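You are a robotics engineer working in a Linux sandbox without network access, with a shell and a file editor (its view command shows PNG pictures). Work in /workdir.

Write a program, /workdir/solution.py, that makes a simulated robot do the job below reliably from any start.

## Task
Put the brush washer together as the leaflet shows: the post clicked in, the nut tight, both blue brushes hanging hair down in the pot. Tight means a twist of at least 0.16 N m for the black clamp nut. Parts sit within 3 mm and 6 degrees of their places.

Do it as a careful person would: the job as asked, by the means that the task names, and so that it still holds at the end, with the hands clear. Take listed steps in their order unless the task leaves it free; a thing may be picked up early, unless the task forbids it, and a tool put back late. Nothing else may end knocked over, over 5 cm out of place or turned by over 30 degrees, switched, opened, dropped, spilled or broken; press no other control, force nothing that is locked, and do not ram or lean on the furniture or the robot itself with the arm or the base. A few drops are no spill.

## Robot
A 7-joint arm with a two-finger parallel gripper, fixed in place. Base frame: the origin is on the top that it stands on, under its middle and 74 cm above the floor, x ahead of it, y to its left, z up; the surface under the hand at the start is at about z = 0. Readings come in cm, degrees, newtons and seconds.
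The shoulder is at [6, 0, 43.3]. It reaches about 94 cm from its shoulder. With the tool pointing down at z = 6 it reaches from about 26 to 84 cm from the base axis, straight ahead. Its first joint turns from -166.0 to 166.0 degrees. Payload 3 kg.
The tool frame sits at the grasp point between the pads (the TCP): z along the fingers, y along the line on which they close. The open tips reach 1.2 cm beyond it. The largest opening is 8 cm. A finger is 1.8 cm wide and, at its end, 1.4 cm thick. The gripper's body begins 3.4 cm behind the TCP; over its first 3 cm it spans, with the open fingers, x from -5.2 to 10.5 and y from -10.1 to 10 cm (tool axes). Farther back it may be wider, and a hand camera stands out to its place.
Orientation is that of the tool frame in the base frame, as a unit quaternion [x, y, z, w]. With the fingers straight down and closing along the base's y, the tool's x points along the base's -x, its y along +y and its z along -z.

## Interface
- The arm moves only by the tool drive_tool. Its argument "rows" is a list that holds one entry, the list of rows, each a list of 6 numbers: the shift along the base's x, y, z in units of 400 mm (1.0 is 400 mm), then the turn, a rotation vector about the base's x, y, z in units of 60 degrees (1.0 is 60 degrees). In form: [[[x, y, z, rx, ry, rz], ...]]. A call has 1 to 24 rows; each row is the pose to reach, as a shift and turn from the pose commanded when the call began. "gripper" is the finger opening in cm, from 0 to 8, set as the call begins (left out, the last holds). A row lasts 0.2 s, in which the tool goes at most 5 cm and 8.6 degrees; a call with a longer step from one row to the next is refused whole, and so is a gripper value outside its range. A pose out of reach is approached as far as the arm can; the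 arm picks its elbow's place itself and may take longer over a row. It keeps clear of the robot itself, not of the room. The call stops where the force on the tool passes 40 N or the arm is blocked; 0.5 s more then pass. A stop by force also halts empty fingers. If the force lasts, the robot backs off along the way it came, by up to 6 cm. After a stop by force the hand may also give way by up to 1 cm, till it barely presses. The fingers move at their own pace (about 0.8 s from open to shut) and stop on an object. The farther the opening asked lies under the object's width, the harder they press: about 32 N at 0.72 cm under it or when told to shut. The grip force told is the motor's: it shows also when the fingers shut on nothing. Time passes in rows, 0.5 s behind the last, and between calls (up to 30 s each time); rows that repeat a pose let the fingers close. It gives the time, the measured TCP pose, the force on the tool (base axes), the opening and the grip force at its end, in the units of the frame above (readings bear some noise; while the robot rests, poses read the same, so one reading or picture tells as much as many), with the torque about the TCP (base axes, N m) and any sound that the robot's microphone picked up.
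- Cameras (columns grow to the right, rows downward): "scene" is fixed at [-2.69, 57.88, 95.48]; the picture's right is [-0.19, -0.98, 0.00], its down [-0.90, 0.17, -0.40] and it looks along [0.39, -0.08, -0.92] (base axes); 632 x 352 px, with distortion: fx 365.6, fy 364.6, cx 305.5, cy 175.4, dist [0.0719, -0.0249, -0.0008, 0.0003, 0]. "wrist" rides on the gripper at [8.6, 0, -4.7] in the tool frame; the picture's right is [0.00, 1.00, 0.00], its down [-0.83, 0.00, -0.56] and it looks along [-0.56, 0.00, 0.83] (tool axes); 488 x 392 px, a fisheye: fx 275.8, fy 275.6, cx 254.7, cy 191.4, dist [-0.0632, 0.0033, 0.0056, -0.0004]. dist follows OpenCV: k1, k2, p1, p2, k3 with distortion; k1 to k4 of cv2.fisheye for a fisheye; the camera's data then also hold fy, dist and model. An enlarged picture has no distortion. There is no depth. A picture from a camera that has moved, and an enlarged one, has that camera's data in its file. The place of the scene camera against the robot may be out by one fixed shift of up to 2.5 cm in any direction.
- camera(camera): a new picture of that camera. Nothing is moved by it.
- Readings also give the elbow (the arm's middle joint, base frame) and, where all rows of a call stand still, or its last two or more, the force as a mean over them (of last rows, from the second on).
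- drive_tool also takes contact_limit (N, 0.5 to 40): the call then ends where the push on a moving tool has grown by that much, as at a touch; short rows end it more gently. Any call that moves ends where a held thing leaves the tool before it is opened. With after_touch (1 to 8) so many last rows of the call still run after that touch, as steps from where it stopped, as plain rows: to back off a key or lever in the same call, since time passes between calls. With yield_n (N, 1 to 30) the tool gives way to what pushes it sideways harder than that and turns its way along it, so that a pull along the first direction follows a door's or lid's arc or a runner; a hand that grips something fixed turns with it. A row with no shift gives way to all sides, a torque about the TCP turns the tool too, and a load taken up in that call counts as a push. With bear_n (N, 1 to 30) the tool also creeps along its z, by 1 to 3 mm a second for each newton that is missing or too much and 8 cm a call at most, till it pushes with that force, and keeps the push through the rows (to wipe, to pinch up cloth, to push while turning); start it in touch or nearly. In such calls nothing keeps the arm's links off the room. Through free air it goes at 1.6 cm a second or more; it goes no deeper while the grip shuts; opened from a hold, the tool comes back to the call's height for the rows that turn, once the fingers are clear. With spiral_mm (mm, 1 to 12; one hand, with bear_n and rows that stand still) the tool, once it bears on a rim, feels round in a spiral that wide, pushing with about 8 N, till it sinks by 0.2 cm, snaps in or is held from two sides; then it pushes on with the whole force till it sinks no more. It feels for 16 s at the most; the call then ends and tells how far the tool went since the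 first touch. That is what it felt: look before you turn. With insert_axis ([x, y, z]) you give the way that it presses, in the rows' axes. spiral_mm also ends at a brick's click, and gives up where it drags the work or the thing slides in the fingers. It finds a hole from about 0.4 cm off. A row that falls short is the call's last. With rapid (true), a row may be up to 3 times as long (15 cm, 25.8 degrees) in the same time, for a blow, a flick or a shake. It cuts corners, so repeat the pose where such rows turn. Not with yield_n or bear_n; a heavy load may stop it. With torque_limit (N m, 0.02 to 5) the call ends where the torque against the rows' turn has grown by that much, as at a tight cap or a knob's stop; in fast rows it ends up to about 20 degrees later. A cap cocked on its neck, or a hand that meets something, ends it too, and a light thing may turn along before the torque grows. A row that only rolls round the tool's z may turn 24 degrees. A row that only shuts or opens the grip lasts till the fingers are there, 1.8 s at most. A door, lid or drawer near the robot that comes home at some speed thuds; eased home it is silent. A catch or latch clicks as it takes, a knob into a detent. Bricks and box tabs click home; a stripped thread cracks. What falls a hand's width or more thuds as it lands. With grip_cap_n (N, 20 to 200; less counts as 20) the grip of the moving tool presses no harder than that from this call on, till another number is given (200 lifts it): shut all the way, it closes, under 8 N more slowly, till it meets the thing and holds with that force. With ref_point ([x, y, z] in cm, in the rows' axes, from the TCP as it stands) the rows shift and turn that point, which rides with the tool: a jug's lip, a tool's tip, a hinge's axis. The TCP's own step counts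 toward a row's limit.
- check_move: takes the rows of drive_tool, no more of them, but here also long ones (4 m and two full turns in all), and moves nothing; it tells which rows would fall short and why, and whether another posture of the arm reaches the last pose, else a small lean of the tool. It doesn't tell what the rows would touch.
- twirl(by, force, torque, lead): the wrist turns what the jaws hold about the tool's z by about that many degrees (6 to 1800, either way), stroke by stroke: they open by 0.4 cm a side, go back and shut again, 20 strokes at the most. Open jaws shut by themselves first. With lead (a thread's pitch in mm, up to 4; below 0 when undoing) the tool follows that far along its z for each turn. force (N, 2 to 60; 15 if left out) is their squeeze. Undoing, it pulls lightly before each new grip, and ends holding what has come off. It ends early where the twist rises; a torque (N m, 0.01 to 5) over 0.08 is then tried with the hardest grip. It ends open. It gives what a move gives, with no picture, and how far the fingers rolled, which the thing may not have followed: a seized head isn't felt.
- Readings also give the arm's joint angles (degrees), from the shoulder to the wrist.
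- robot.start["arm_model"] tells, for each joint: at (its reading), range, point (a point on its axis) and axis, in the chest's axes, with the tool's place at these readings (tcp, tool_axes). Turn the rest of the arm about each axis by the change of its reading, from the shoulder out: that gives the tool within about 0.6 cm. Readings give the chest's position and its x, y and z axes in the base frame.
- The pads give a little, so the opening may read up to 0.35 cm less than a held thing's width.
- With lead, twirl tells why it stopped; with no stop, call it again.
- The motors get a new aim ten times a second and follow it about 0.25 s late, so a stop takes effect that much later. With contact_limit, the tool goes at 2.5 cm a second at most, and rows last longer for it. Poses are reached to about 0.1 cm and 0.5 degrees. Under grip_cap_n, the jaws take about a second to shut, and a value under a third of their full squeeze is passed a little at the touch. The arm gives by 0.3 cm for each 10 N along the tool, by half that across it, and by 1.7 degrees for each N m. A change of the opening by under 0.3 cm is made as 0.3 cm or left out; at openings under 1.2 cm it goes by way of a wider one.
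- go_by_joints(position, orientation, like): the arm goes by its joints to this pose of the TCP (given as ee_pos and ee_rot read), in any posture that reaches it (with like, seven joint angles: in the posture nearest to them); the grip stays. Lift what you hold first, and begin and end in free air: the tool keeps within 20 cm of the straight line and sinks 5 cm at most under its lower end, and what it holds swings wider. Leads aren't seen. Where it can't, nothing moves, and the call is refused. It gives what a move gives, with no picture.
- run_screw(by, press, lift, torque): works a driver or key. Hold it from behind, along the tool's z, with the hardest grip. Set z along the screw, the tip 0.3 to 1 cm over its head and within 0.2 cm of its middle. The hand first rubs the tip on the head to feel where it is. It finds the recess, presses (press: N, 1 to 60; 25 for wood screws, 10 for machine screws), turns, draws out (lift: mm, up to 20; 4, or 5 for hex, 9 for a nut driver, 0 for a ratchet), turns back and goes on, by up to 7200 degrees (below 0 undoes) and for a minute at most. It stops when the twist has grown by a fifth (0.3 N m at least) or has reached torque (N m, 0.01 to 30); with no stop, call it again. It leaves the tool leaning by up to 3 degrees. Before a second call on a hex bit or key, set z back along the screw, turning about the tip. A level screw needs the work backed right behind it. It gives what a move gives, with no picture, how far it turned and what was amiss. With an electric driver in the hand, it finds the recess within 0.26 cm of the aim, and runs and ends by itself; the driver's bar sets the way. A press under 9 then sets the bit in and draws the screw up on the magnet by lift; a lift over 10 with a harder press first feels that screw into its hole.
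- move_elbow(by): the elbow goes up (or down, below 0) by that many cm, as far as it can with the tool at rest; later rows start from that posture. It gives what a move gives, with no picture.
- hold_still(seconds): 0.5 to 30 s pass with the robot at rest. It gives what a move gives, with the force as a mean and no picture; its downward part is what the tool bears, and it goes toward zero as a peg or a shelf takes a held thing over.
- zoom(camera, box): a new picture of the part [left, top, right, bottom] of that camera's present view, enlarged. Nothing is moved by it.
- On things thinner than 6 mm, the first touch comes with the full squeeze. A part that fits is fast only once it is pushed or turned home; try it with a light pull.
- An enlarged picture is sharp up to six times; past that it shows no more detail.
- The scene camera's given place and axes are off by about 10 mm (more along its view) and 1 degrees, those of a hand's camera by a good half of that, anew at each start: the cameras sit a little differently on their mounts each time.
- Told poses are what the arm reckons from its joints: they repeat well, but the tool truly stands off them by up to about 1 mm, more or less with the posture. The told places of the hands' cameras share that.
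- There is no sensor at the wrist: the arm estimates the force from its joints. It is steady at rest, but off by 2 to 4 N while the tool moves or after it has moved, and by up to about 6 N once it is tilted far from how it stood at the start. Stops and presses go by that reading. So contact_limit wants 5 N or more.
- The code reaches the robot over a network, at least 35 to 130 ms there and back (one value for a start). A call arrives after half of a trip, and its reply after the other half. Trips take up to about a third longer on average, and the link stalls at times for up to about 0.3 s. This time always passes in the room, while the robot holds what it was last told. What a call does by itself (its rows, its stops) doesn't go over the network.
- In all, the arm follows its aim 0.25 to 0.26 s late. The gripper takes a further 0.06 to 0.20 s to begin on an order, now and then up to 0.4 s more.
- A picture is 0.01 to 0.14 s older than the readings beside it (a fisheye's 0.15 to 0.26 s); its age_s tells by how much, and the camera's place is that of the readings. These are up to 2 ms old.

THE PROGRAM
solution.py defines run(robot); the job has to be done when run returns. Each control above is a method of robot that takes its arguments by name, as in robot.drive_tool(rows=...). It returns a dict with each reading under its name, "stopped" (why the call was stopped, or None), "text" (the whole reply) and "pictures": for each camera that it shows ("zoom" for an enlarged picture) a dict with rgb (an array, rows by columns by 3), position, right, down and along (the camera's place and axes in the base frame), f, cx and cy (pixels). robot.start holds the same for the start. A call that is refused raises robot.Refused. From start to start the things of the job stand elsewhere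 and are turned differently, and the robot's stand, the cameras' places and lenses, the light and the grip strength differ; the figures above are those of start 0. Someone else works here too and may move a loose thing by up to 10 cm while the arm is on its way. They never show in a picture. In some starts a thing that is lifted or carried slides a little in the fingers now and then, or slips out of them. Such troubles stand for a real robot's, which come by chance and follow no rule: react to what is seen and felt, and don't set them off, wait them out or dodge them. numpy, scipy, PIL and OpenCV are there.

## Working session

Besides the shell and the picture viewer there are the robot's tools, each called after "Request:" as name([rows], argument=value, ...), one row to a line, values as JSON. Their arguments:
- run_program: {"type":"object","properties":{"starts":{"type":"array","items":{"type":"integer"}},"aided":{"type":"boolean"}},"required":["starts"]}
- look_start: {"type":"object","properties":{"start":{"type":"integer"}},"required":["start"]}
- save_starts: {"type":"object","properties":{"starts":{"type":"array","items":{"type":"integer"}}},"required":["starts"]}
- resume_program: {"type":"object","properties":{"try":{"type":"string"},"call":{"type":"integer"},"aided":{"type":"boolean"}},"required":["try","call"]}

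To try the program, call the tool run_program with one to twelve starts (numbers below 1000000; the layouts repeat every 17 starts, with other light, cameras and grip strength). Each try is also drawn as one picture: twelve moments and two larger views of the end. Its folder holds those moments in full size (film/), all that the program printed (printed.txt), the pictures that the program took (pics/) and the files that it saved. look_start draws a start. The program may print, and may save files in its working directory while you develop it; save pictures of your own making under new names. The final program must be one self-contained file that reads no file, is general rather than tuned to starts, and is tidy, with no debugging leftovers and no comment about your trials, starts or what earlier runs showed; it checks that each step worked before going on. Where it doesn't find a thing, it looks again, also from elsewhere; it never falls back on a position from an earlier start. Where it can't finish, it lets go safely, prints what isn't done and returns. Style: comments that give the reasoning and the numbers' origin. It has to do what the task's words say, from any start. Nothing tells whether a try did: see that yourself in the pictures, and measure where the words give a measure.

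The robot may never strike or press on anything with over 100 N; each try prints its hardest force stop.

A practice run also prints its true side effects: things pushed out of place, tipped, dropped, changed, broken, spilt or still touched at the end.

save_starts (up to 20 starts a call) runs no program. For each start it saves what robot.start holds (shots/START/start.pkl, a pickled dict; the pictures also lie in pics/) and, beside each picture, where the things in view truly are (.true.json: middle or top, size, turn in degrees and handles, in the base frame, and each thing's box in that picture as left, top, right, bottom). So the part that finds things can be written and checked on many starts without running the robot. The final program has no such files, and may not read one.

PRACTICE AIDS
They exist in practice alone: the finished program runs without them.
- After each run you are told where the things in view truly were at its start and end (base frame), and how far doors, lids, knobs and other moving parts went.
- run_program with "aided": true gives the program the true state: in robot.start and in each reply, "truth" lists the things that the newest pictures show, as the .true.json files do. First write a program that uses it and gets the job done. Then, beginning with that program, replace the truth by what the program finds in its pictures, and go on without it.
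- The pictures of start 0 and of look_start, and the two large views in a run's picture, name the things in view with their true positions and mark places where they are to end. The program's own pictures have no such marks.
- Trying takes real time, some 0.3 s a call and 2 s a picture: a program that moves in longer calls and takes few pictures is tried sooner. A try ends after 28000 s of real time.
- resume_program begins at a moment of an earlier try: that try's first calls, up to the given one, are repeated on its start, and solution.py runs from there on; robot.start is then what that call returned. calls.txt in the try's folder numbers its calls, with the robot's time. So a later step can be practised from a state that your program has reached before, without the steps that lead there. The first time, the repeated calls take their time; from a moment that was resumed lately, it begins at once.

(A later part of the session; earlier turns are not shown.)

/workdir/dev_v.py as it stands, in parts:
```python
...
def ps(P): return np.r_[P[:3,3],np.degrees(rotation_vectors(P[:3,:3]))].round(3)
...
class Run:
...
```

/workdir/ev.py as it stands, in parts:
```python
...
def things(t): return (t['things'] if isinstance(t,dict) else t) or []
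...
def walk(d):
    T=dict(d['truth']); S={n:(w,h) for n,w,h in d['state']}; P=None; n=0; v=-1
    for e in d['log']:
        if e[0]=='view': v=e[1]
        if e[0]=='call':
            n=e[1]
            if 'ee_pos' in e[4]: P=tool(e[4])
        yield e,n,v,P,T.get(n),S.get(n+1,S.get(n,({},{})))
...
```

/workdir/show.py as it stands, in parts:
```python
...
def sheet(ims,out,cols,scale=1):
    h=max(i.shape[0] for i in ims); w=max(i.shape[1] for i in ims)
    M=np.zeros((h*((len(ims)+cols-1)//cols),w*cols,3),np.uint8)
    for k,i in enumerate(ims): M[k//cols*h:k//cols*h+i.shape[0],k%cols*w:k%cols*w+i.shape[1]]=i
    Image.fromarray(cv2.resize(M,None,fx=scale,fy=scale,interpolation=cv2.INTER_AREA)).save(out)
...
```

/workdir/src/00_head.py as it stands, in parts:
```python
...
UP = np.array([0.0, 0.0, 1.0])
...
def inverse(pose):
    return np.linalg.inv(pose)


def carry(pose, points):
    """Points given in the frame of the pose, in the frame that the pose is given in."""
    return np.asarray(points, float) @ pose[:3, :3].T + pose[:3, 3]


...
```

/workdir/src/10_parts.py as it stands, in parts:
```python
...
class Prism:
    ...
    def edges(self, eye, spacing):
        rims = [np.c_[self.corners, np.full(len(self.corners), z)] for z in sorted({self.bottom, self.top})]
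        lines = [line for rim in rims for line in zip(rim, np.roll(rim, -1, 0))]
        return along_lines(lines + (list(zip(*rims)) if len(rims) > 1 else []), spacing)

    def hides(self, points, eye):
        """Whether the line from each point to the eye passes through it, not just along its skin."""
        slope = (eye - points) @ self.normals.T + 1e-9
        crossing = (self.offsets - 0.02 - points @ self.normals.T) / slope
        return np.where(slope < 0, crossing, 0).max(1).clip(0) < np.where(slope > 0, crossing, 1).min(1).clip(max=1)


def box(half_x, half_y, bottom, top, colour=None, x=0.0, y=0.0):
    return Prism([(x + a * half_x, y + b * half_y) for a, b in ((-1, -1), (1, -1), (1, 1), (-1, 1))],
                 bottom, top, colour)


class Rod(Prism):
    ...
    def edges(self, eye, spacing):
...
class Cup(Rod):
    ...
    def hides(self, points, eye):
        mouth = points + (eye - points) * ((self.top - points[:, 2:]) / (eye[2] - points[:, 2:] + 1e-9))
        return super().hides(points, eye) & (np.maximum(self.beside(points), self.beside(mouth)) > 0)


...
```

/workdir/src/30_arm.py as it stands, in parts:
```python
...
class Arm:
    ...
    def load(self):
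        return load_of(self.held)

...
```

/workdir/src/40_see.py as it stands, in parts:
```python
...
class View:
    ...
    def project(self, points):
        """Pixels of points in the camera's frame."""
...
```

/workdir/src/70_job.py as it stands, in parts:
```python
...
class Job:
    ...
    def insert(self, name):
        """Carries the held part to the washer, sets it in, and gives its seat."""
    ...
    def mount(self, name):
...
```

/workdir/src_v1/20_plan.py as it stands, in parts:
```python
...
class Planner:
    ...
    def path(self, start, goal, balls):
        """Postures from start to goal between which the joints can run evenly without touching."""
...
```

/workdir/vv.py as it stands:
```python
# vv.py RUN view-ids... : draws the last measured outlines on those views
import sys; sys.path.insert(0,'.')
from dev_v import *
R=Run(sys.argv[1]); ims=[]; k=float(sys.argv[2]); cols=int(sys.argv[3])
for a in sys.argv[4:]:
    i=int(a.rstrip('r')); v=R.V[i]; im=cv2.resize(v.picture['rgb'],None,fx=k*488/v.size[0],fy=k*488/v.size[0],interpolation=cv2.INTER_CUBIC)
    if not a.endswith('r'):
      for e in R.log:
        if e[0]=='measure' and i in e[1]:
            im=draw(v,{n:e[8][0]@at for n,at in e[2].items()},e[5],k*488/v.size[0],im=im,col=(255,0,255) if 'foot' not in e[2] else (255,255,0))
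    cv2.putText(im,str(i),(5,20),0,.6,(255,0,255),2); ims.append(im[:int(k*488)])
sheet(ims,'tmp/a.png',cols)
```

```bash
cd /workdir && python ev.py '017_start101' 225-300 foot setback == confirm| cut -c1-150; python ev.py '017_start101' 470-700 | cut -c1-170; cat vm.py
```

```text
# 017_start101 table -0.05
226 v89 foot 0.52 [0.01 -0.04 0.0 0.0 0.0 0.16]  H(0.09 0.00 -0.09) t1 F(-0.07 -0.08 1.42)
232 v91 foot 0.42 [0.16 0.03 0.0 -0.0 -0.0 -0.3]  F(-0.07 -0.08 1.42)
232 v91 setback the washer is not where it was 
232 v91 == sieve 4 
237 v93 foot 0.62 [0.03 -0.08 0.0 0.0 0.0 -0.85]  F(-0.00 -0.04 0.57)
238 v94 confirm sieve 0.81 [-0.04 0.22 -0.01 0.21 0.3 0.01] 
238 v94 == post 0 
262 v104 foot 0.64 [0.01 0.01 0.0 -0.0 -0.0 -0.62]  H(0.91 0.03 -0.61) t1 F(-0.01 -0.03 -0.05)
267 v107 foot 0.63 [0.04 0.02 0.0 -0.0 -0.0 -0.2]  H(0.99 0.01 -0.63) t1 F(-0.04 0.00 -0.25)
275 v110 foot 0.65 [-0.0 0.04 0.0 -0.0 -0.0 0.0]  H(1.09 -0.03 -0.53) t1 F(-0.07 -0.00 -0.25)
275 v110 setback the post stopped 1.4 cm above its place and 0.1 cm beside it  H(1.09 -0.03 -0.53) t1
275 v110 == post 1  H(1.09 -0.03 -0.53) t1
284 v115 foot 0.7 [-0.03 -0.07 0.0 -0.0 -0.0 -0.1]  H(1.08 0.04 -0.48) t1 F(-0.00 -0.02 -0.35)
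289 v118 foot 0.66 [-0.0 0.03 0.0 -0.0 -0.0 0.09]  H(1.09 0.02 -0.44) t1 F(-0.04 -0.03 -0.25)
297 v121 foot 0.66 [0.02 0.02 0.0 -0.0 -0.0 0.03]  H(1.20 -0.05 -0.55) t1 F(-0.06 -0.01 -0.22)
297 v121 setback the post stopped 1.3 cm above its place and 0.1 cm beside it  H(1.20 -0.05 -0.55) t1
297 v121 == post 2  H(1.20 -0.05 -0.55) t1
# 017_start101 table -0.05
472 v187 hold nut 0.7 0.7 2.64 [-0.0 0.0 0.0 -0.04 0.12 -0.01]  H(-0.13 -0.03 -0.12) t0
473 v188 foot 0.69 [0.01 -0.05 -0.0 -0.0 -0.0 -0.19]  H(-0.13 -0.03 -0.12) t0 F(0.13 -0.06 -0.05)
477 v190 hold nut 0.71 0.71 2.64 [-0.01 0.0 0.0 -0.01 0.13 -0.0]  H(-0.13 -0.04 -0.16) t0
478 v191 foot 0.7 [-0.0 -0.02 -0.0 -0.0 -0.0 0.02]  H(-0.13 -0.04 -0.16) t0 F(0.14 -0.06 -0.03)
480 v191 lower True 0.78 [0.21 0.03 -0.75 -0.1 -0.16 0.02] [-0.4 -0.6  3.3]  H(-0.08 0.01 -0.10) t0 F(0.14 -0.06 -0.03)
483 v193 hold nut 0.64 0.64 2.52 [0.0 -0.01 -0.02 0.04 0.19 0.01]  H(-0.08 0.01 -0.10) t0
484 v194 foot 0.71 [-0.01 0.0 -0.0 -0.0 -0.0 -0.12]  F(0.14 -0.07 -0.14)
484 v194 miss nut 0.05 0.78 
487 v194 twirl 1030.0 None 0.47 [0.07 -0.02 0.3 0.21 1.31 130.13] 
488 v194 twirl 900.0 None 0.21 [0.15 -0.0 0.56 -0.89 0.38 131.0] 
489 v194 twirl 249.0 the twist at the wrist rose to the torque asked for 0.14 [0.16 -0.03 0.63 -0.33 -0.25 -29.78] 
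494 v196 foot 0.61 [0.01 0.09 -0.0 -0.0 -0.0 0.24]  F(0.05 0.03 0.10)
495 v197 confirm nut 0.7 [0.01 -0.02 0.22 1.17 -3.08 0.07] 
496 v198 confirm hanger 0.8 [0.0 -0.04 0.07 0.72 -0.45 -0.94] 
496 v198 == brush 1 0 
496 v198 plan brush 1 [] [] 
496 v198 plan brush 1 [1.6] [[-0.0 0.15 1.6 69.28 69.28 -69.28]] 
502 v200 sight brush 1 0.52 0.81 [-0.06 0.01 -0.26 -0.01 0.04 0.0] 
506 v201 near brush 1 0.77 0.7 [0.0 0.17 -0.08 0.02 0.04 -0.0] 
508 v201 width brush 1 1.24 [0.11 0.4  1.94]  H(-0.10 0.03 -0.12) t90
510 v202 bias 0.82 [0.05 -0.06 -0.08 0.01 0.68 0.06]  H(-0.10 0.03 -0.12) t90
513 v203 hold brush 1 0.8 0.8 1.24 [-0.01 -0.0 0.01 0.0 -0.06 -0.01]  H(-0.05 -0.03 -0.18) t90
517 v204 hold brush 1 0.78 0.78 1.24 [0.0 -0.0 0.0 0.0 0.03 -0.05]  H(-0.14 -0.02 -0.16) t90
520 v205 hold brush 1 0.81 0.81 1.24 [-0.0 -0.0 0.0 0.0 0.01 -0.04]  H(-0.14 -0.02 -0.15) t90
521 v206 foot 0.77 [-0.06 -0.24 0.0 0.0 0.0 -0.29]  H(-0.14 -0.02 -0.15) t90 F(0.29 0.00 -0.19)
525 v206 lower True 0.37 [0.02 0.05 -0.37 0.25 -0.05 -0.02] [-0.1  1.3  2.3]  H(-0.14 -0.06 -0.12) t90 F(0.29 0.00 -0.19)
527 v207 hold brush 1 0.81 0.81 1.24 [0.01 0.01 -0.0 -0.0 0.12 -0.08] 
527 v207 miss brush 1 0.05 0.37 
529 v207 plan brush 1 [3.6] [[-0.0 0.47 1.6 80.18 -80.18 61.52]] 
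536 v209 sight brush 1 0.45 0.82 [0.03 -0.02 0.11 -0.07 0.04 0.0] 
541 v211 near brush 1 0.75 0.78 [0.03 -0.06 -0.09 -0.05 -0.0 -0.0] 
543 v211 width brush 1 1.26 [2.1  0.72 2.24]  H(0.10 0.02 -0.28) t90
546 v213 bias 0.74 [-0.06 -0.05 0.06 0.03 -0.06 0.14]  H(0.10 0.01 -0.30) t90
550 v215 hold brush 1 0.77 0.77 1.26 [-0.01 -0.01 0.05 -0.03 -0.38 -0.17]  H(0.07 0.02 -0.35) t91
556 v217 hold brush 1 0.82 0.82 1.26 [-0.03 -0.01 0.07 -0.01 -0.52 -0.12]  H(0.05 0.01 -0.37) t1
557 v218 foot 0.64 [0.14 0.07 0.0 0.0 0.0 0.08]  H(0.05 0.01 -0.37) t1 F(0.21 0.13 -0.11)
561 v220 hold brush 1 0.85 0.85 1.26 [-0.03 -0.01 0.07 -0.02 -0.49 -0.13]  H(0.02 0.01 -0.36) t1
562 v221 foot 0.65 [0.07 0.11 0.0 0.0 0.0 -0.8]  H(0.02 0.01 -0.36) t1 F(0.09 0.19 -0.91)
566 v221 lower True 0.21 [0.19 -0.09 -0.11 0.31 0.21 -0.12] [3.  1.2 2.3]  H(0.07 -0.04 -0.38) t1 F(0.09 0.19 -0.91)
569 v223 hold brush 1 0.78 0.78 1.26 [0.06 -0.02 -0.01 -0.01 0.2 -0.14]  H(0.07 -0.04 -0.38) t1
570 v224 foot 0.79 [0.05 -0.06 0.0 0.0 0.0 -0.44]  F(0.14 0.25 -1.35)
570 v224 miss brush 1 0.02 0.22 
575 v226 foot 0.77 [-0.11 0.04 -0.0 0.0 0.0 -0.11]  F(0.11 0.13 -1.46)
576 v227 confirm brush 1 0.79 [0.07 -0.04 0.08 -0.04 0.06 -0.02] 
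576 v227 == brush 2 0 
576 v227 plan brush 2 [6.5] [[-0.0 0.27 1.6 80.18 -61.52 80.18]] 
583 v229 sight brush 2 0.46 0.84 [0.03 0.03 -0.24 0.05 1.46 -0.0] 
588 v231 near brush 2 0.69 0.86 [-0.01 0.11 0.04 0.02 0.04 -0.0] 
590 v231 width brush 2 1.26 [-0.39 -0.06  3.76]  H(-0.25 0.04 0.08) t90
593 v233 bias 0.53 [0.01 0.01 0.01 -0.0 0.16 -0.14]  H(-0.25 0.04 0.08) t90
597 v235 hold brush 2 0.54 0.54 1.26 [-0.01 -0.01 -0.01 0.02 0.24 -0.02]  H(-0.25 0.05 0.05) t90
597 v235 vantage -6.0 [-6.  4. -7.] 53.0  H(-0.25 0.05 0.05) t90
604 v237 hold brush 2 0.43 0.56 1.26 [-0.4 -0.04 0.06 0.05 -0.9 0.69]  H(-0.65 -0.01 0.08) t0
604 v237 slip brush 2 [-0.4 -0.04 0.06 0.05 -0.9 0.69]  H(-0.65 -0.01 0.08) t0
605 v238 foot 0.77 [-0.04 0.13 -0.0 -0.0 0.0 0.62]  H(-0.65 -0.01 0.08) t0 F(-0.01 0.07 -0.84)
610 v240 hold brush 2 0.56 0.56 1.26 [-0.0 -0.03 0.01 0.05 -0.02 -0.04]  H(-0.69 0.03 0.08) t0
614 v242 hold brush 2 0.58 0.58 1.26 [-0.01 -0.03 0.03 0.05 -0.18 -0.05]  H(-0.66 -0.01 0.09) t1
618 v242 lower False -0.16 [-0.16 0.02 0.04 0.13 -0.04 0.11] [4.8 2.3 3.4]  H(-0.62 -0.05 0.05) t2 F(-0.01 0.07 -0.84)
621 v244 hold brush 2 0.53 0.53 1.26 [0.03 -0.04 0.02 0.07 0.64 -0.07]  H(-0.62 -0.04 0.05) t2
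622 v245 foot 0.85 [0.04 0.07 -0.0 0.0 -0.0 -0.4]  F(-0.09 0.11 -1.24)
622 v245 miss brush 2 0.13 -0.16 
627 v247 foot 0.66 [-0.02 0.05 -0.0 -0.0 0.0 0.8]  F(-0.14 0.08 0.57)
628 v248 confirm brush 2 0.8 [-0.2 0.18 -0.04 0.05 0.06 0.01] 
# vm.py RUN scale cols ids : draws each measure made on those views in its own colour
import sys; sys.path.insert(0,'.')
from dev_v import *
R=Run(sys.argv[1]); ims=[]; k=float(sys.argv[2]); cols=int(sys.argv[3])
for a in sys.argv[4:]:
    i=int(a); v=R.V[i]; s=k*488/v.size[0]; im=cv2.resize(v.picture['rgb'],None,fx=s,fy=s,interpolation=cv2.INTER_CUBIC); j=0
    for e in R.log:
        if e[0]=='measure' and i in e[1] and 'foot' not in e[2]:
            c=[(255,0,255),(0,255,0),(255,255,0)][j%3]; j+=1
            im=draw(v,{n:e[8][0]@at for n,at in e[2].items()},e[5],s,im=im,col=c); cv2.putText(im,'%.2f'%e[8][1],(5,20+20*j),0,.6,c,2)
    cv2.putText(im,str(i),(5,20),0,.6,(255,0,255),2); ims.append(im[:int(k*488)])
sheet(ims,'tmp/a.png',cols)
```

```bash
cd /workdir && python ev.py '017_start101' 238-262 | cut -c1-170; python - <<'E'
import cv2
im=cv2.imread('/workdir/runs/017_start101/film.png'); cv2.imwrite('/workdir/tmp/b.png',im[590:])
E
python vm.py 017_start101 1.2 3 95 96 97 98 99 100
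```

```text
# 017_start101 table -0.05
238 v94 confirm sieve 0.81 [-0.04 0.22 -0.01 0.21 0.3 0.01] 
238 v94 == post 0 
238 v94 plan post [4.9] [[0.0 0.0 9.25 0.0 150.0 0.0]] 
243 v96 sight post 0.34 0.45 [-1.22 0.06 0.01 0.01 0.0 0.1] 
247 v97 near post 0.42 0.29 [-0.01 0.02 0.02 0.01 0.0 -0.08] 
249 v97 width post 1.56 [1.53 0.8  1.7 ]  H(1.05 0.04 -0.59) t0
252 v99 bias 0.38 [-0.03 -0.0 -0.05 -0.06 0.23 0.11]  H(0.98 0.10 -0.54) t0
256 v101 hold post 0.41 0.41 1.56 [-0.01 0.01 -0.02 0.08 0.4 -0.04]  H(1.00 -0.00 -0.50) t0
261 v103 hold post 0.44 0.44 1.56 [0.01 0.01 0.02 0.15 -0.6 -0.09]  H(0.91 0.03 -0.61) t1
262 v104 foot 0.64 [0.01 0.01 0.0 -0.0 -0.0 -0.62]  H(0.91 0.03 -0.61) t1 F(-0.01 -0.03 -0.05)
```

View /workdir/tmp/b.png

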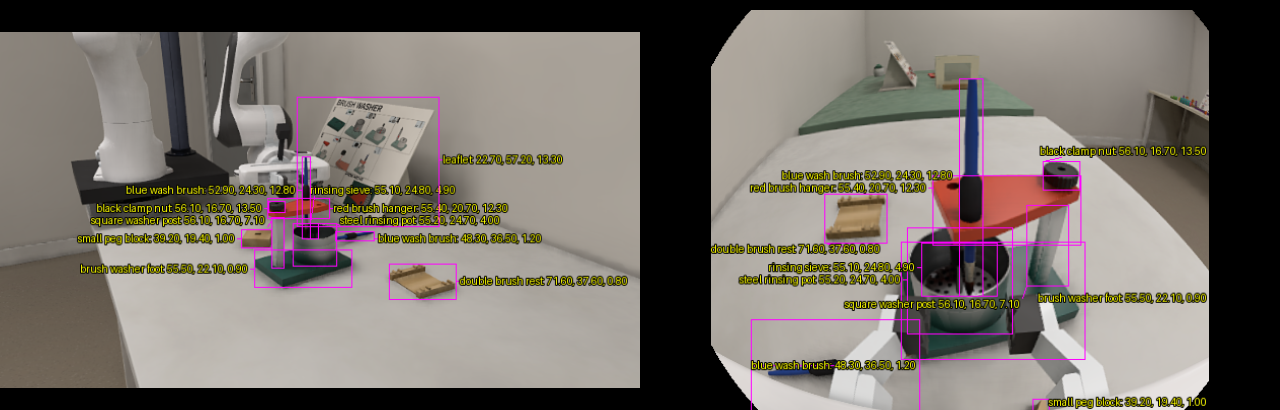

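View /workdir/tmp/a.png

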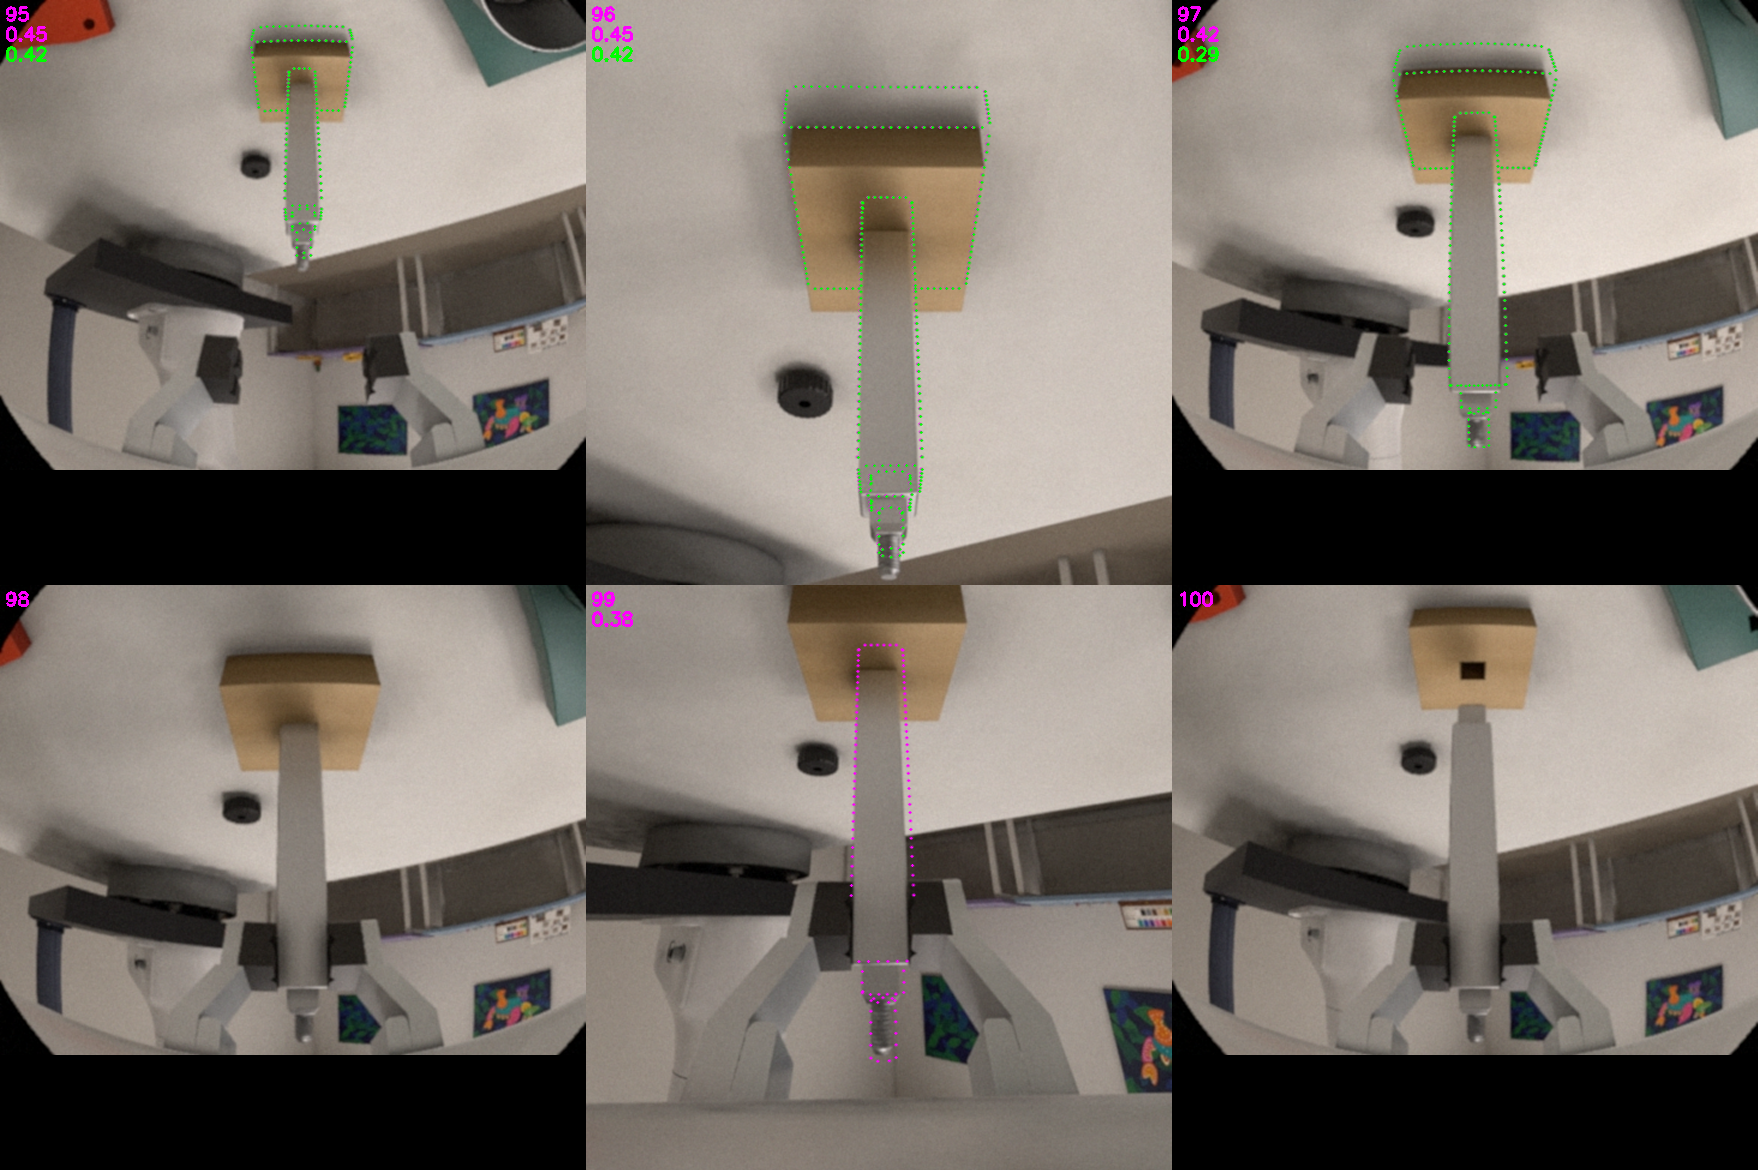

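```bash
cd /workdir && cat > tmp/t20.py <<'E'
import sys; sys.path.insert(0,'.')
from ev import *
d=load(sys.argv[1]); last=None
for e,n,v,P,t,_ in walk(d):
    if e[0]=='call' and int(sys.argv[3])<=n<=int(sys.argv[4]):
        s=[(x['centre'],x['tilt']) for x in things(t) if sys.argv[2] in x['name']] if t else []
        o=e[4]
        if e[2] in('camera','zoom','hold_still') and s==last: continue
        print(n,f'v{v}',e[2][:8],o.get('ee_pos'),o.get('stopped') or '',o.get('heard',''),s if s!=last else ''); last=s
E
python tmp/t20.py 017_start101 'wash brush' 566 612 | cut -c1-200
```

```text
566 v221 drive_to [57.34, 25.54, 14.54] stopped in row 13: the force on the tool changed by as much as was asked; the commanded pose now lies on the row's line, as far along as the tool got  [([57.4, 
571 v224 drive_to [57.28, 25.48, 14.55]   [([57.4, 24.8, 12.8], 0), ([70.9, 39.9, 1.6], 90)]
572 v224 drive_to [56.27, 34.13, 16.79]   
577 v227 drive_to [56.31, 34.13, 16.8]   
578 v227 go_by_jo [57.84, 35.92, 22.8]   
579 v227 go_by_jo [60.62, 38.53, 10.64]   
580 v227 go_by_jo [72.57, 37.45, 10.54]   
584 v229 drive_to [72.49, 38.61, 6.68]   
585 v229 drive_to [72.36, 39.75, 2.23]   
589 v231 drive_to [72.54, 39.88, 2.17]   [([57.4, 24.8, 12.8], 0), ([71.1, 40.0, 1.6], 90)]
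590 v231 drive_to [72.46, 39.93, 1.98]   [([57.4, 24.8, 12.8], 0), ([71.0, 40.0, 1.6], 90)]
594 v233 drive_to [72.44, 39.9, 13.4]   [([57.4, 24.8, 12.8], 0), ([71.0, 40.0, 13.0], 90)]
598 v235 go_by_jo [60.98, 38.7, 12.3]   [([57.4, 24.8, 12.8], 0), ([59.7, 39.1, 11.6], 80)]
599 v235 go_by_jo [54.07, 36.11, 15.41]   [([57.4, 24.8, 12.8], 0), ([53.4, 36.5, 14.1], 45)]
600 v235 go_by_jo [48.75, 37.77, 20.94]   [([57.4, 24.8, 12.8], 0), ([48.9, 38.6, 19.7], 41)]
601 v235 go_by_jo [46.84, 28.18, 18.94]   [([57.4, 24.8, 12.8], 0), ([47.2, 28.1, 17.5], 0)]
602 v235 hold_sti [46.89, 28.18, 18.96]   [([57.4, 24.8, 12.8], 0), ([47.3, 28.1, 17.5], 0)]
606 v238 go_by_jo [48.85, 31.56, 28.4]   [([57.4, 24.8, 12.8], 0), ([49.4, 31.7, 27.0], 12)]
607 v238 go_by_jo [52.9, 24.65, 25.94]   [([57.4, 24.8, 12.8], 0), ([53.3, 24.6, 24.5], 0)]
611 v240 drive_to [52.78, 24.6, 24.55]   [([57.4, 24.8, 12.8], 0), ([53.2, 24.5, 23.1], 1)]
```

```bash
cd /workdir && python tmp/t20.py 017_start101 'wash brush' 612 640 | cut -c1-250; python tmp/t20.py 017_start101 'foot' 600 640 | cut -c1-100 | tail -8; python vv.py 017_start101 1.0 4 236 239 241 243 244 246 247 248
```

```text
612 v240 hold_sti [52.78, 24.6, 24.55]   [([57.4, 24.8, 12.8], 0), ([53.2, 24.5, 23.1], 1)]
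615 v242 drive_to [52.65, 24.52, 23.67]   [([57.4, 24.8, 12.8], 0), ([53.1, 24.4, 22.2], 1)]
616 v242 drive_to [52.69, 24.53, 20.1]   [([57.4, 24.8, 12.8], 0), ([53.1, 24.4, 18.6], 1)]
617 v242 drive_to [52.71, 24.59, 16.48]   [([57.3, 24.8, 12.8], 0), ([53.2, 24.5, 15.0], 2)]
618 v242 drive_to [52.75, 24.54, 14.69]   [([57.3, 24.8, 12.8], 0), ([53.2, 24.4, 13.2], 2)]
623 v245 drive_to [52.65, 24.57, 14.67]   [([57.3, 24.9, 12.9], 10), ([53.4, 24.3, 12.9], 11)]
624 v245 drive_to [43.76, 25.9, 14.54]  thud, thud [([48.3, 36.5, 1.2], 97), ([52.8, 24.2, 12.8], 0)]
625 v245 hold_sti [43.79, 25.89, 14.53]   [([48.3, 36.5, 1.2], 97), ([52.9, 24.3, 12.8], 0)]
607 v238 go_by_jo [52.9, 24.65, 25.94]   
611 v240 drive_to [52.78, 24.6, 24.55]   
615 v242 drive_to [52.65, 24.52, 23.67]   
616 v242 drive_to [52.69, 24.53, 20.1]   
617 v242 drive_to [52.71, 24.59, 16.48]   
618 v242 drive_to [52.75, 24.54, 14.69]   
623 v245 drive_to [52.65, 24.57, 14.67]   
624 v245 drive_to [43.76, 25.9, 14.54]  thud, thud 
```

View /workdir/tmp/a.png

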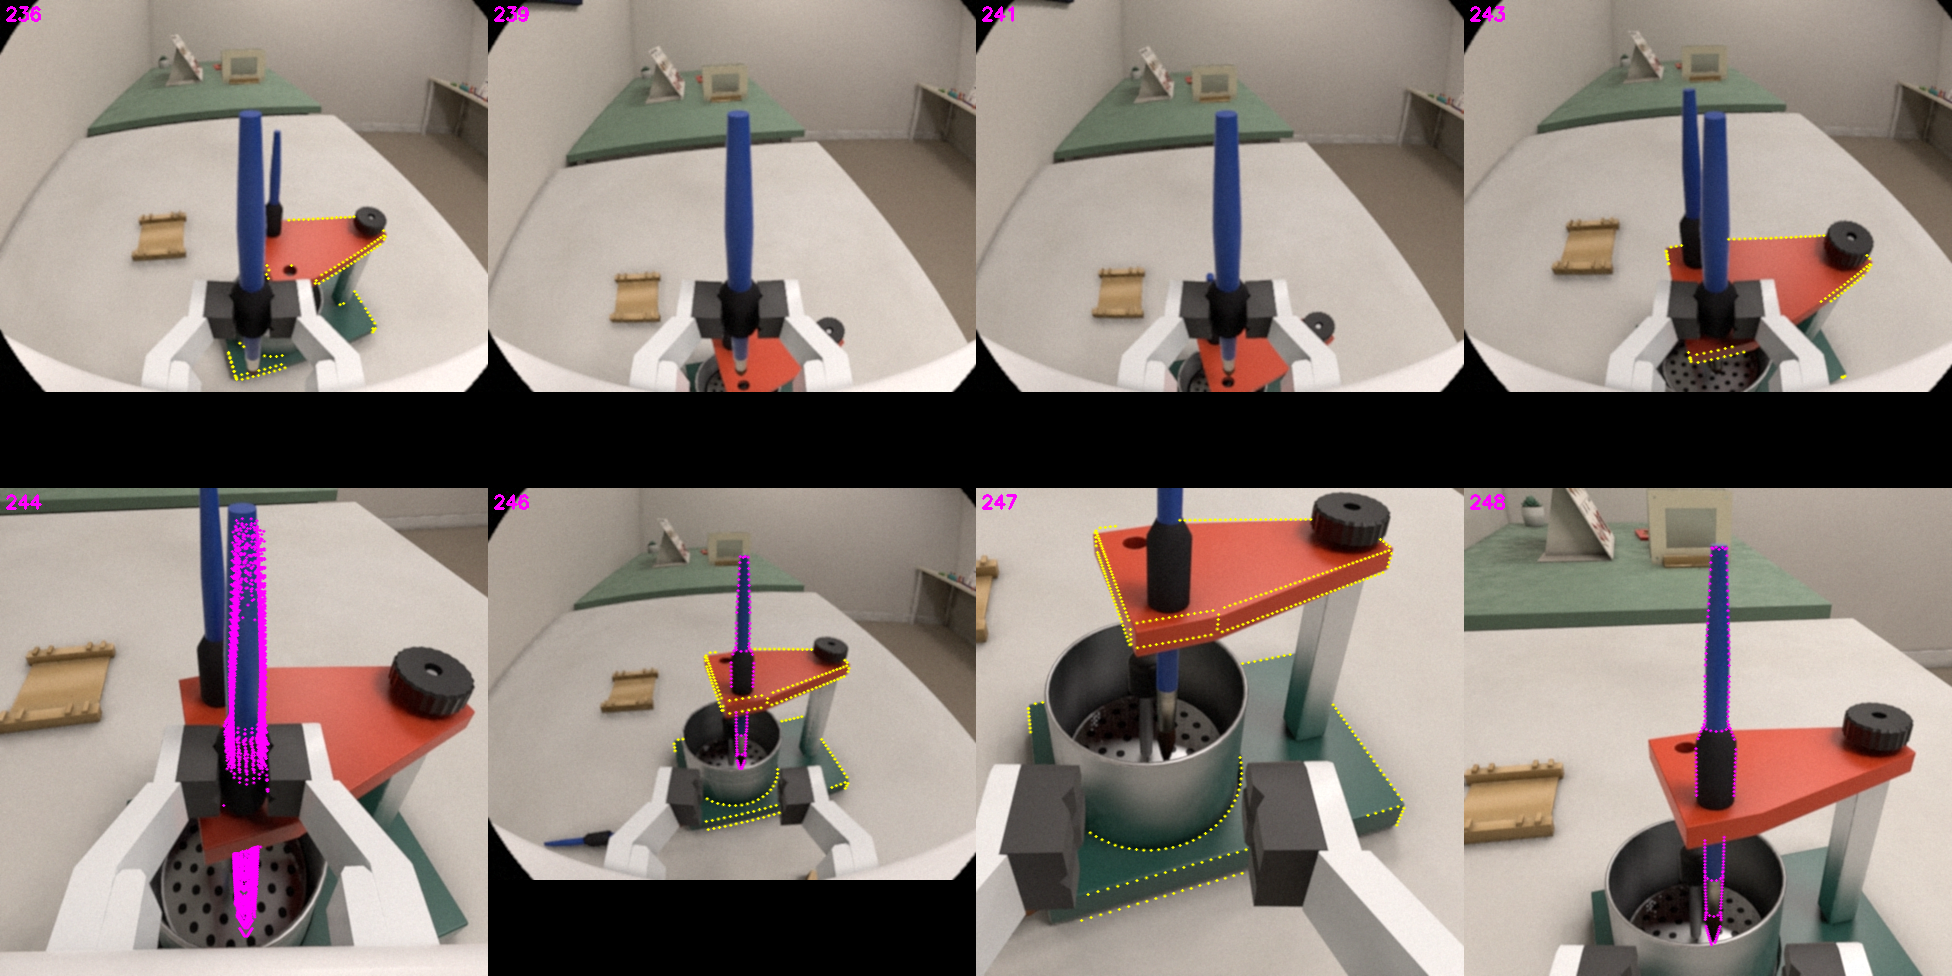

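```bash
cd /workdir && python ev.py '017_start110' 325-400 | cut -c1-170;  python tmp/t20.py 017_start110 'wash brush' 348 380 | cut -c1-200; python vm.py 017_start110 1.0 4 136 138 140 141 142 143 144 145
```

```text
# 017_start110 table -0.05
325 v132 sight brush 2 0.46 0.86 [-0.33 0.03 -0.29 0.06 -0.88 0.0] 
330 v134 near brush 2 0.79 0.85 [-0.02 0.16 0.12 0.01 -0.08 -0.0] 
332 v134 width brush 2 1.28 [-0.98  0.97  0.08]  H(0.10 -0.05 -0.18) t90
335 v136 bias 0.46 [-0.03 -0.02 0.01 0.02 0.07 0.2]  H(0.10 -0.05 -0.18) t90
339 v138 hold brush 2 0.33 0.47 1.28 [-0.18 -0.0 1.11 0.03 4.79 -0.01]  H(-0.09 -0.02 1.10) t90
339 v138 slip brush 2 [-0.18 -0.0 1.11 0.03 4.79 -0.01]  H(-0.09 -0.02 1.10) t90
347 v140 hold brush 2 0.44 0.53 1.28 [-0.61 -0.02 0.49 0.14 3.91 0.1]  H(-0.72 0.06 1.62) t5
347 v140 slip brush 2 [-0.61 -0.02 0.49 0.14 3.91 0.1]  H(-0.72 0.06 1.62) t5
348 v141 foot 0.47 [-0.08 -0.01 -0.0 -0.0 0.0 0.51]  H(-0.72 0.06 1.62) t5 F(-0.01 -0.19 -0.43)
352 v143 hold brush 2 0.51 0.51 1.28 [-0.03 0.01 0.04 -0.04 -0.25 -0.03]  H(-0.70 0.01 1.64) t9
353 v144 foot 0.61 [-0.01 -0.02 0.0 -0.0 0.0 0.57]  H(-0.70 0.01 1.64) t9 F(-0.00 -0.17 0.14)
357 v144 lower False -0.23 [-0.21 0.01 0.08 -0.06 -0.11 -0.0] [-0.3  0.2 -2.1]  H(-0.72 -0.04 1.69) t9 F(-0.00 -0.17 0.14)
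360 v146 hold brush 2 0.34 0.52 1.28 [-0.91 -0.01 0.69 0.12 -0.43 0.18]  H(-1.62 -0.04 2.35) t9
360 v146 slip brush 2 [-0.91 -0.01 0.69 0.12 -0.43 0.18]  H(-1.62 -0.04 2.35) t9
361 v147 foot 0.59 [-0.15 0.02 -0.0 0.0 -0.0 -0.67]  F(0.15 -0.16 -0.53)
361 v147 miss brush 2 0.43 -1.29 
366 v149 foot 0.69 [-0.07 0.04 -0.0 -0.0 0.0 0.66]  F(0.22 -0.18 0.12)
367 v150 confirm brush 2 0.49 [-0.07 0.07 -0.03 0.52 -0.09 -0.0] 
348 v140 zoom None   [([27.6, 47.4, 24.7], 5), ([26.5, 52.6, 12.8], 0)]
349 v141 drive_to [28.12, 46.94, 25.18]   [([28.0, 47.1, 23.6], 9), ([26.5, 52.6, 12.8], 0)]
354 v144 drive_to [28.13, 46.91, 24.29]   [([28.0, 47.1, 22.7], 9), ([26.5, 52.6, 12.8], 0)]
355 v144 drive_to [28.1, 46.9, 20.69]   [([28.0, 47.1, 19.1], 9), ([26.5, 52.6, 12.8], 0)]
356 v144 drive_to [28.16, 46.92, 17.2]   [([28.0, 47.1, 15.6], 9), ([26.5, 52.6, 12.8], 0)]
357 v144 drive_to [28.16, 46.96, 15.26]   [([28.1, 47.1, 13.7], 9), ([26.5, 52.6, 12.8], 0)]
362 v147 drive_to [28.18, 46.97, 15.28]   [([28.1, 47.1, 12.9], 10), ([26.5, 52.6, 12.8], 0)]
363 v147 drive_to [32.15, 39.29, 17.88]   
```

View /workdir/tmp/a.png

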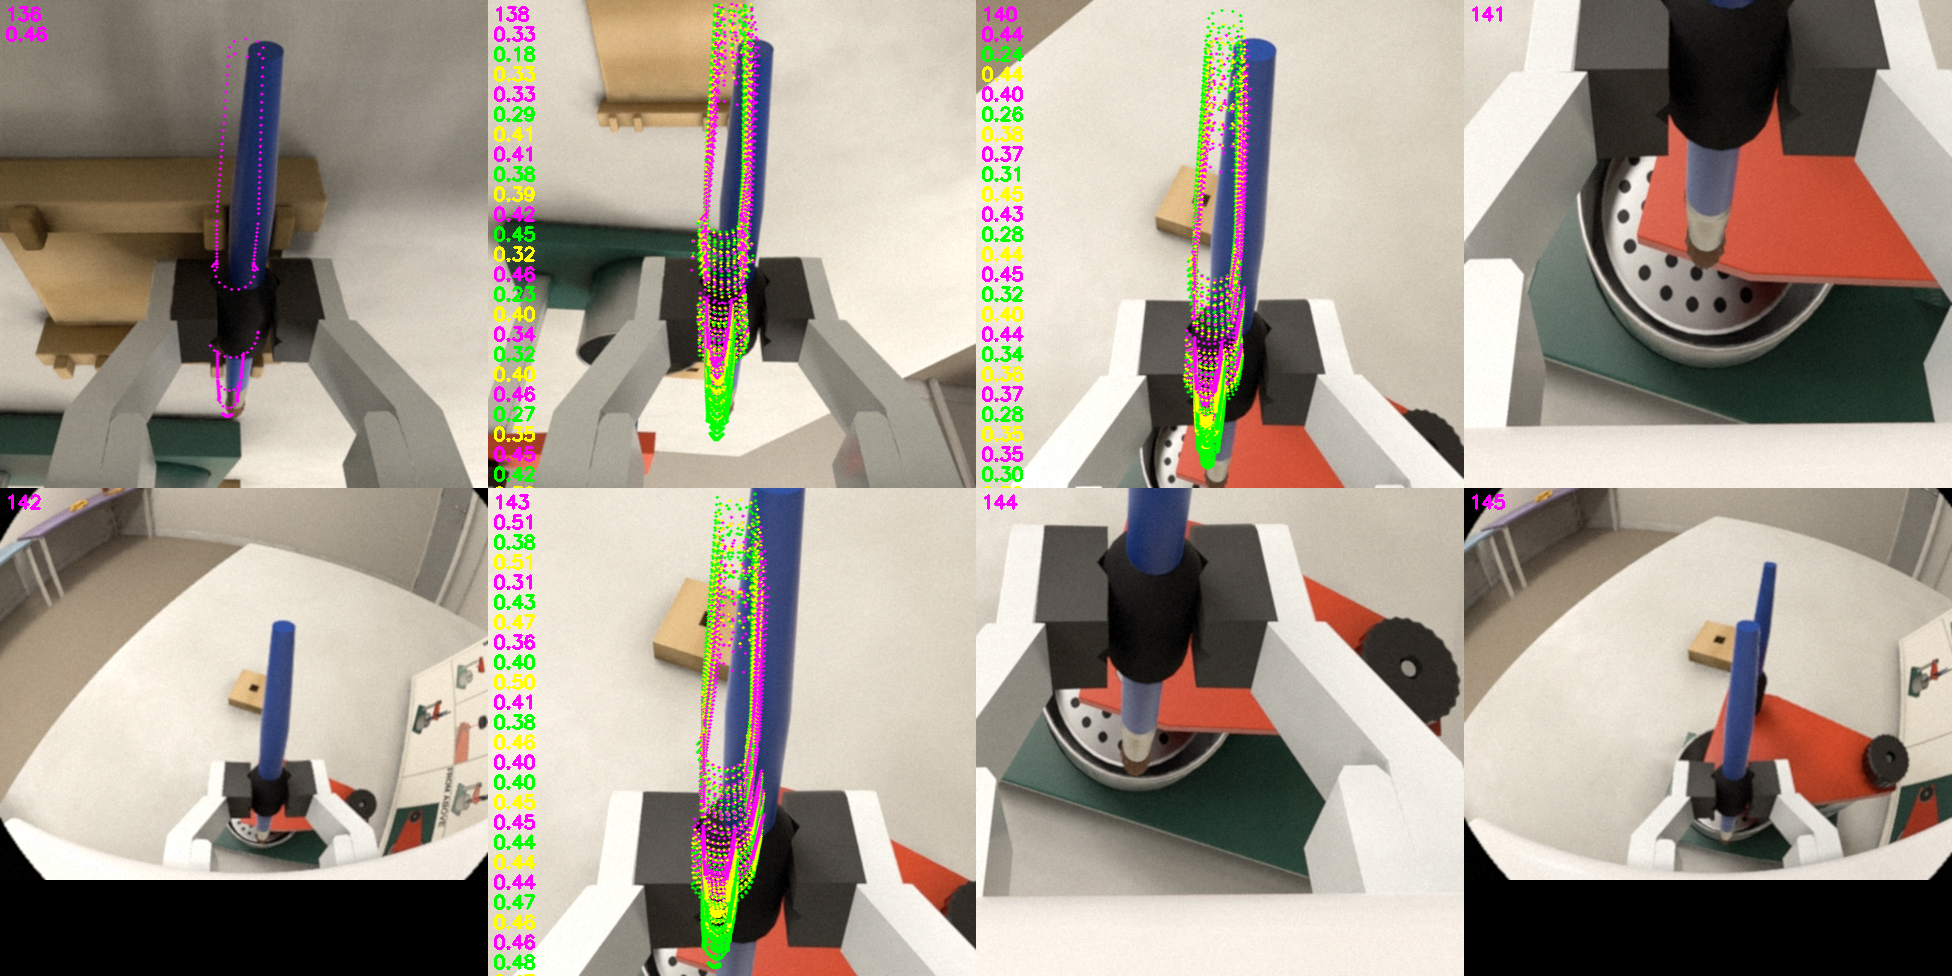

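```bash
cd /workdir && cat > tmp/t21.py <<'E'
import sys; sys.path.insert(0,'.')
from ev import *
ims=[]
def crop(v,w,k=6):
    c=v.project(carry(inverse(v.mount),[(0.9,w/2+.7,0)]))[0].astype(int); a=np.array([c[0]-50,c[1]-45])
    im=cv2.resize(v.picture['rgb'][a[1]:a[1]+100,a[0]:a[0]+100],None,fx=k,fy=k,interpolation=cv2.INTER_CUBIC)
    im=(255*(im/255.)**.6).astype(np.uint8)
    for s in (1,-1):
      B=box(.9,.7,-.9,1.2,y=s*(w/2+.7)); P=B.edges(UP,.15)[0]; P=P[~B.hides(P,v.mount[:3,3])]
      for u in v.project(carry(inverse(v.mount),P)): cv2.circle(im,tuple(int(round(x)) for x in ((u-a+.5)*k-.5)*8),10,(255,0,255),-1,cv2.LINE_AA,3)
    return im
for r in ('017_start110','017_start105','017_start102'):
    R=Run(r); ims.append(crop(R.V[0],R.views[0][2])); print(R.views[0][2], ps(inverse(R.told)@R.mount))
for r in ('017_start110','017_start105','017_start102'):
    R=Run(r); i=[i for i,x in enumerate(R.views) if 2.9<x[2]<3.1 and 'dist' in x[0]][0]; ims.append(crop(R.V[i],R.views[i][2]))
sheet(ims,'tmp/a.png',3)
E
python tmp/t21.py
```

```text
8.01 [-0.178  0.28  -0.744 -0.233  0.123 -0.208]
8.0 [-0.101 -0.602 -1.1   -0.109  0.033 -0.084]
8.01 [ 0.329 -0.38  -0.788  0.643 -0.347 -0.144]
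```

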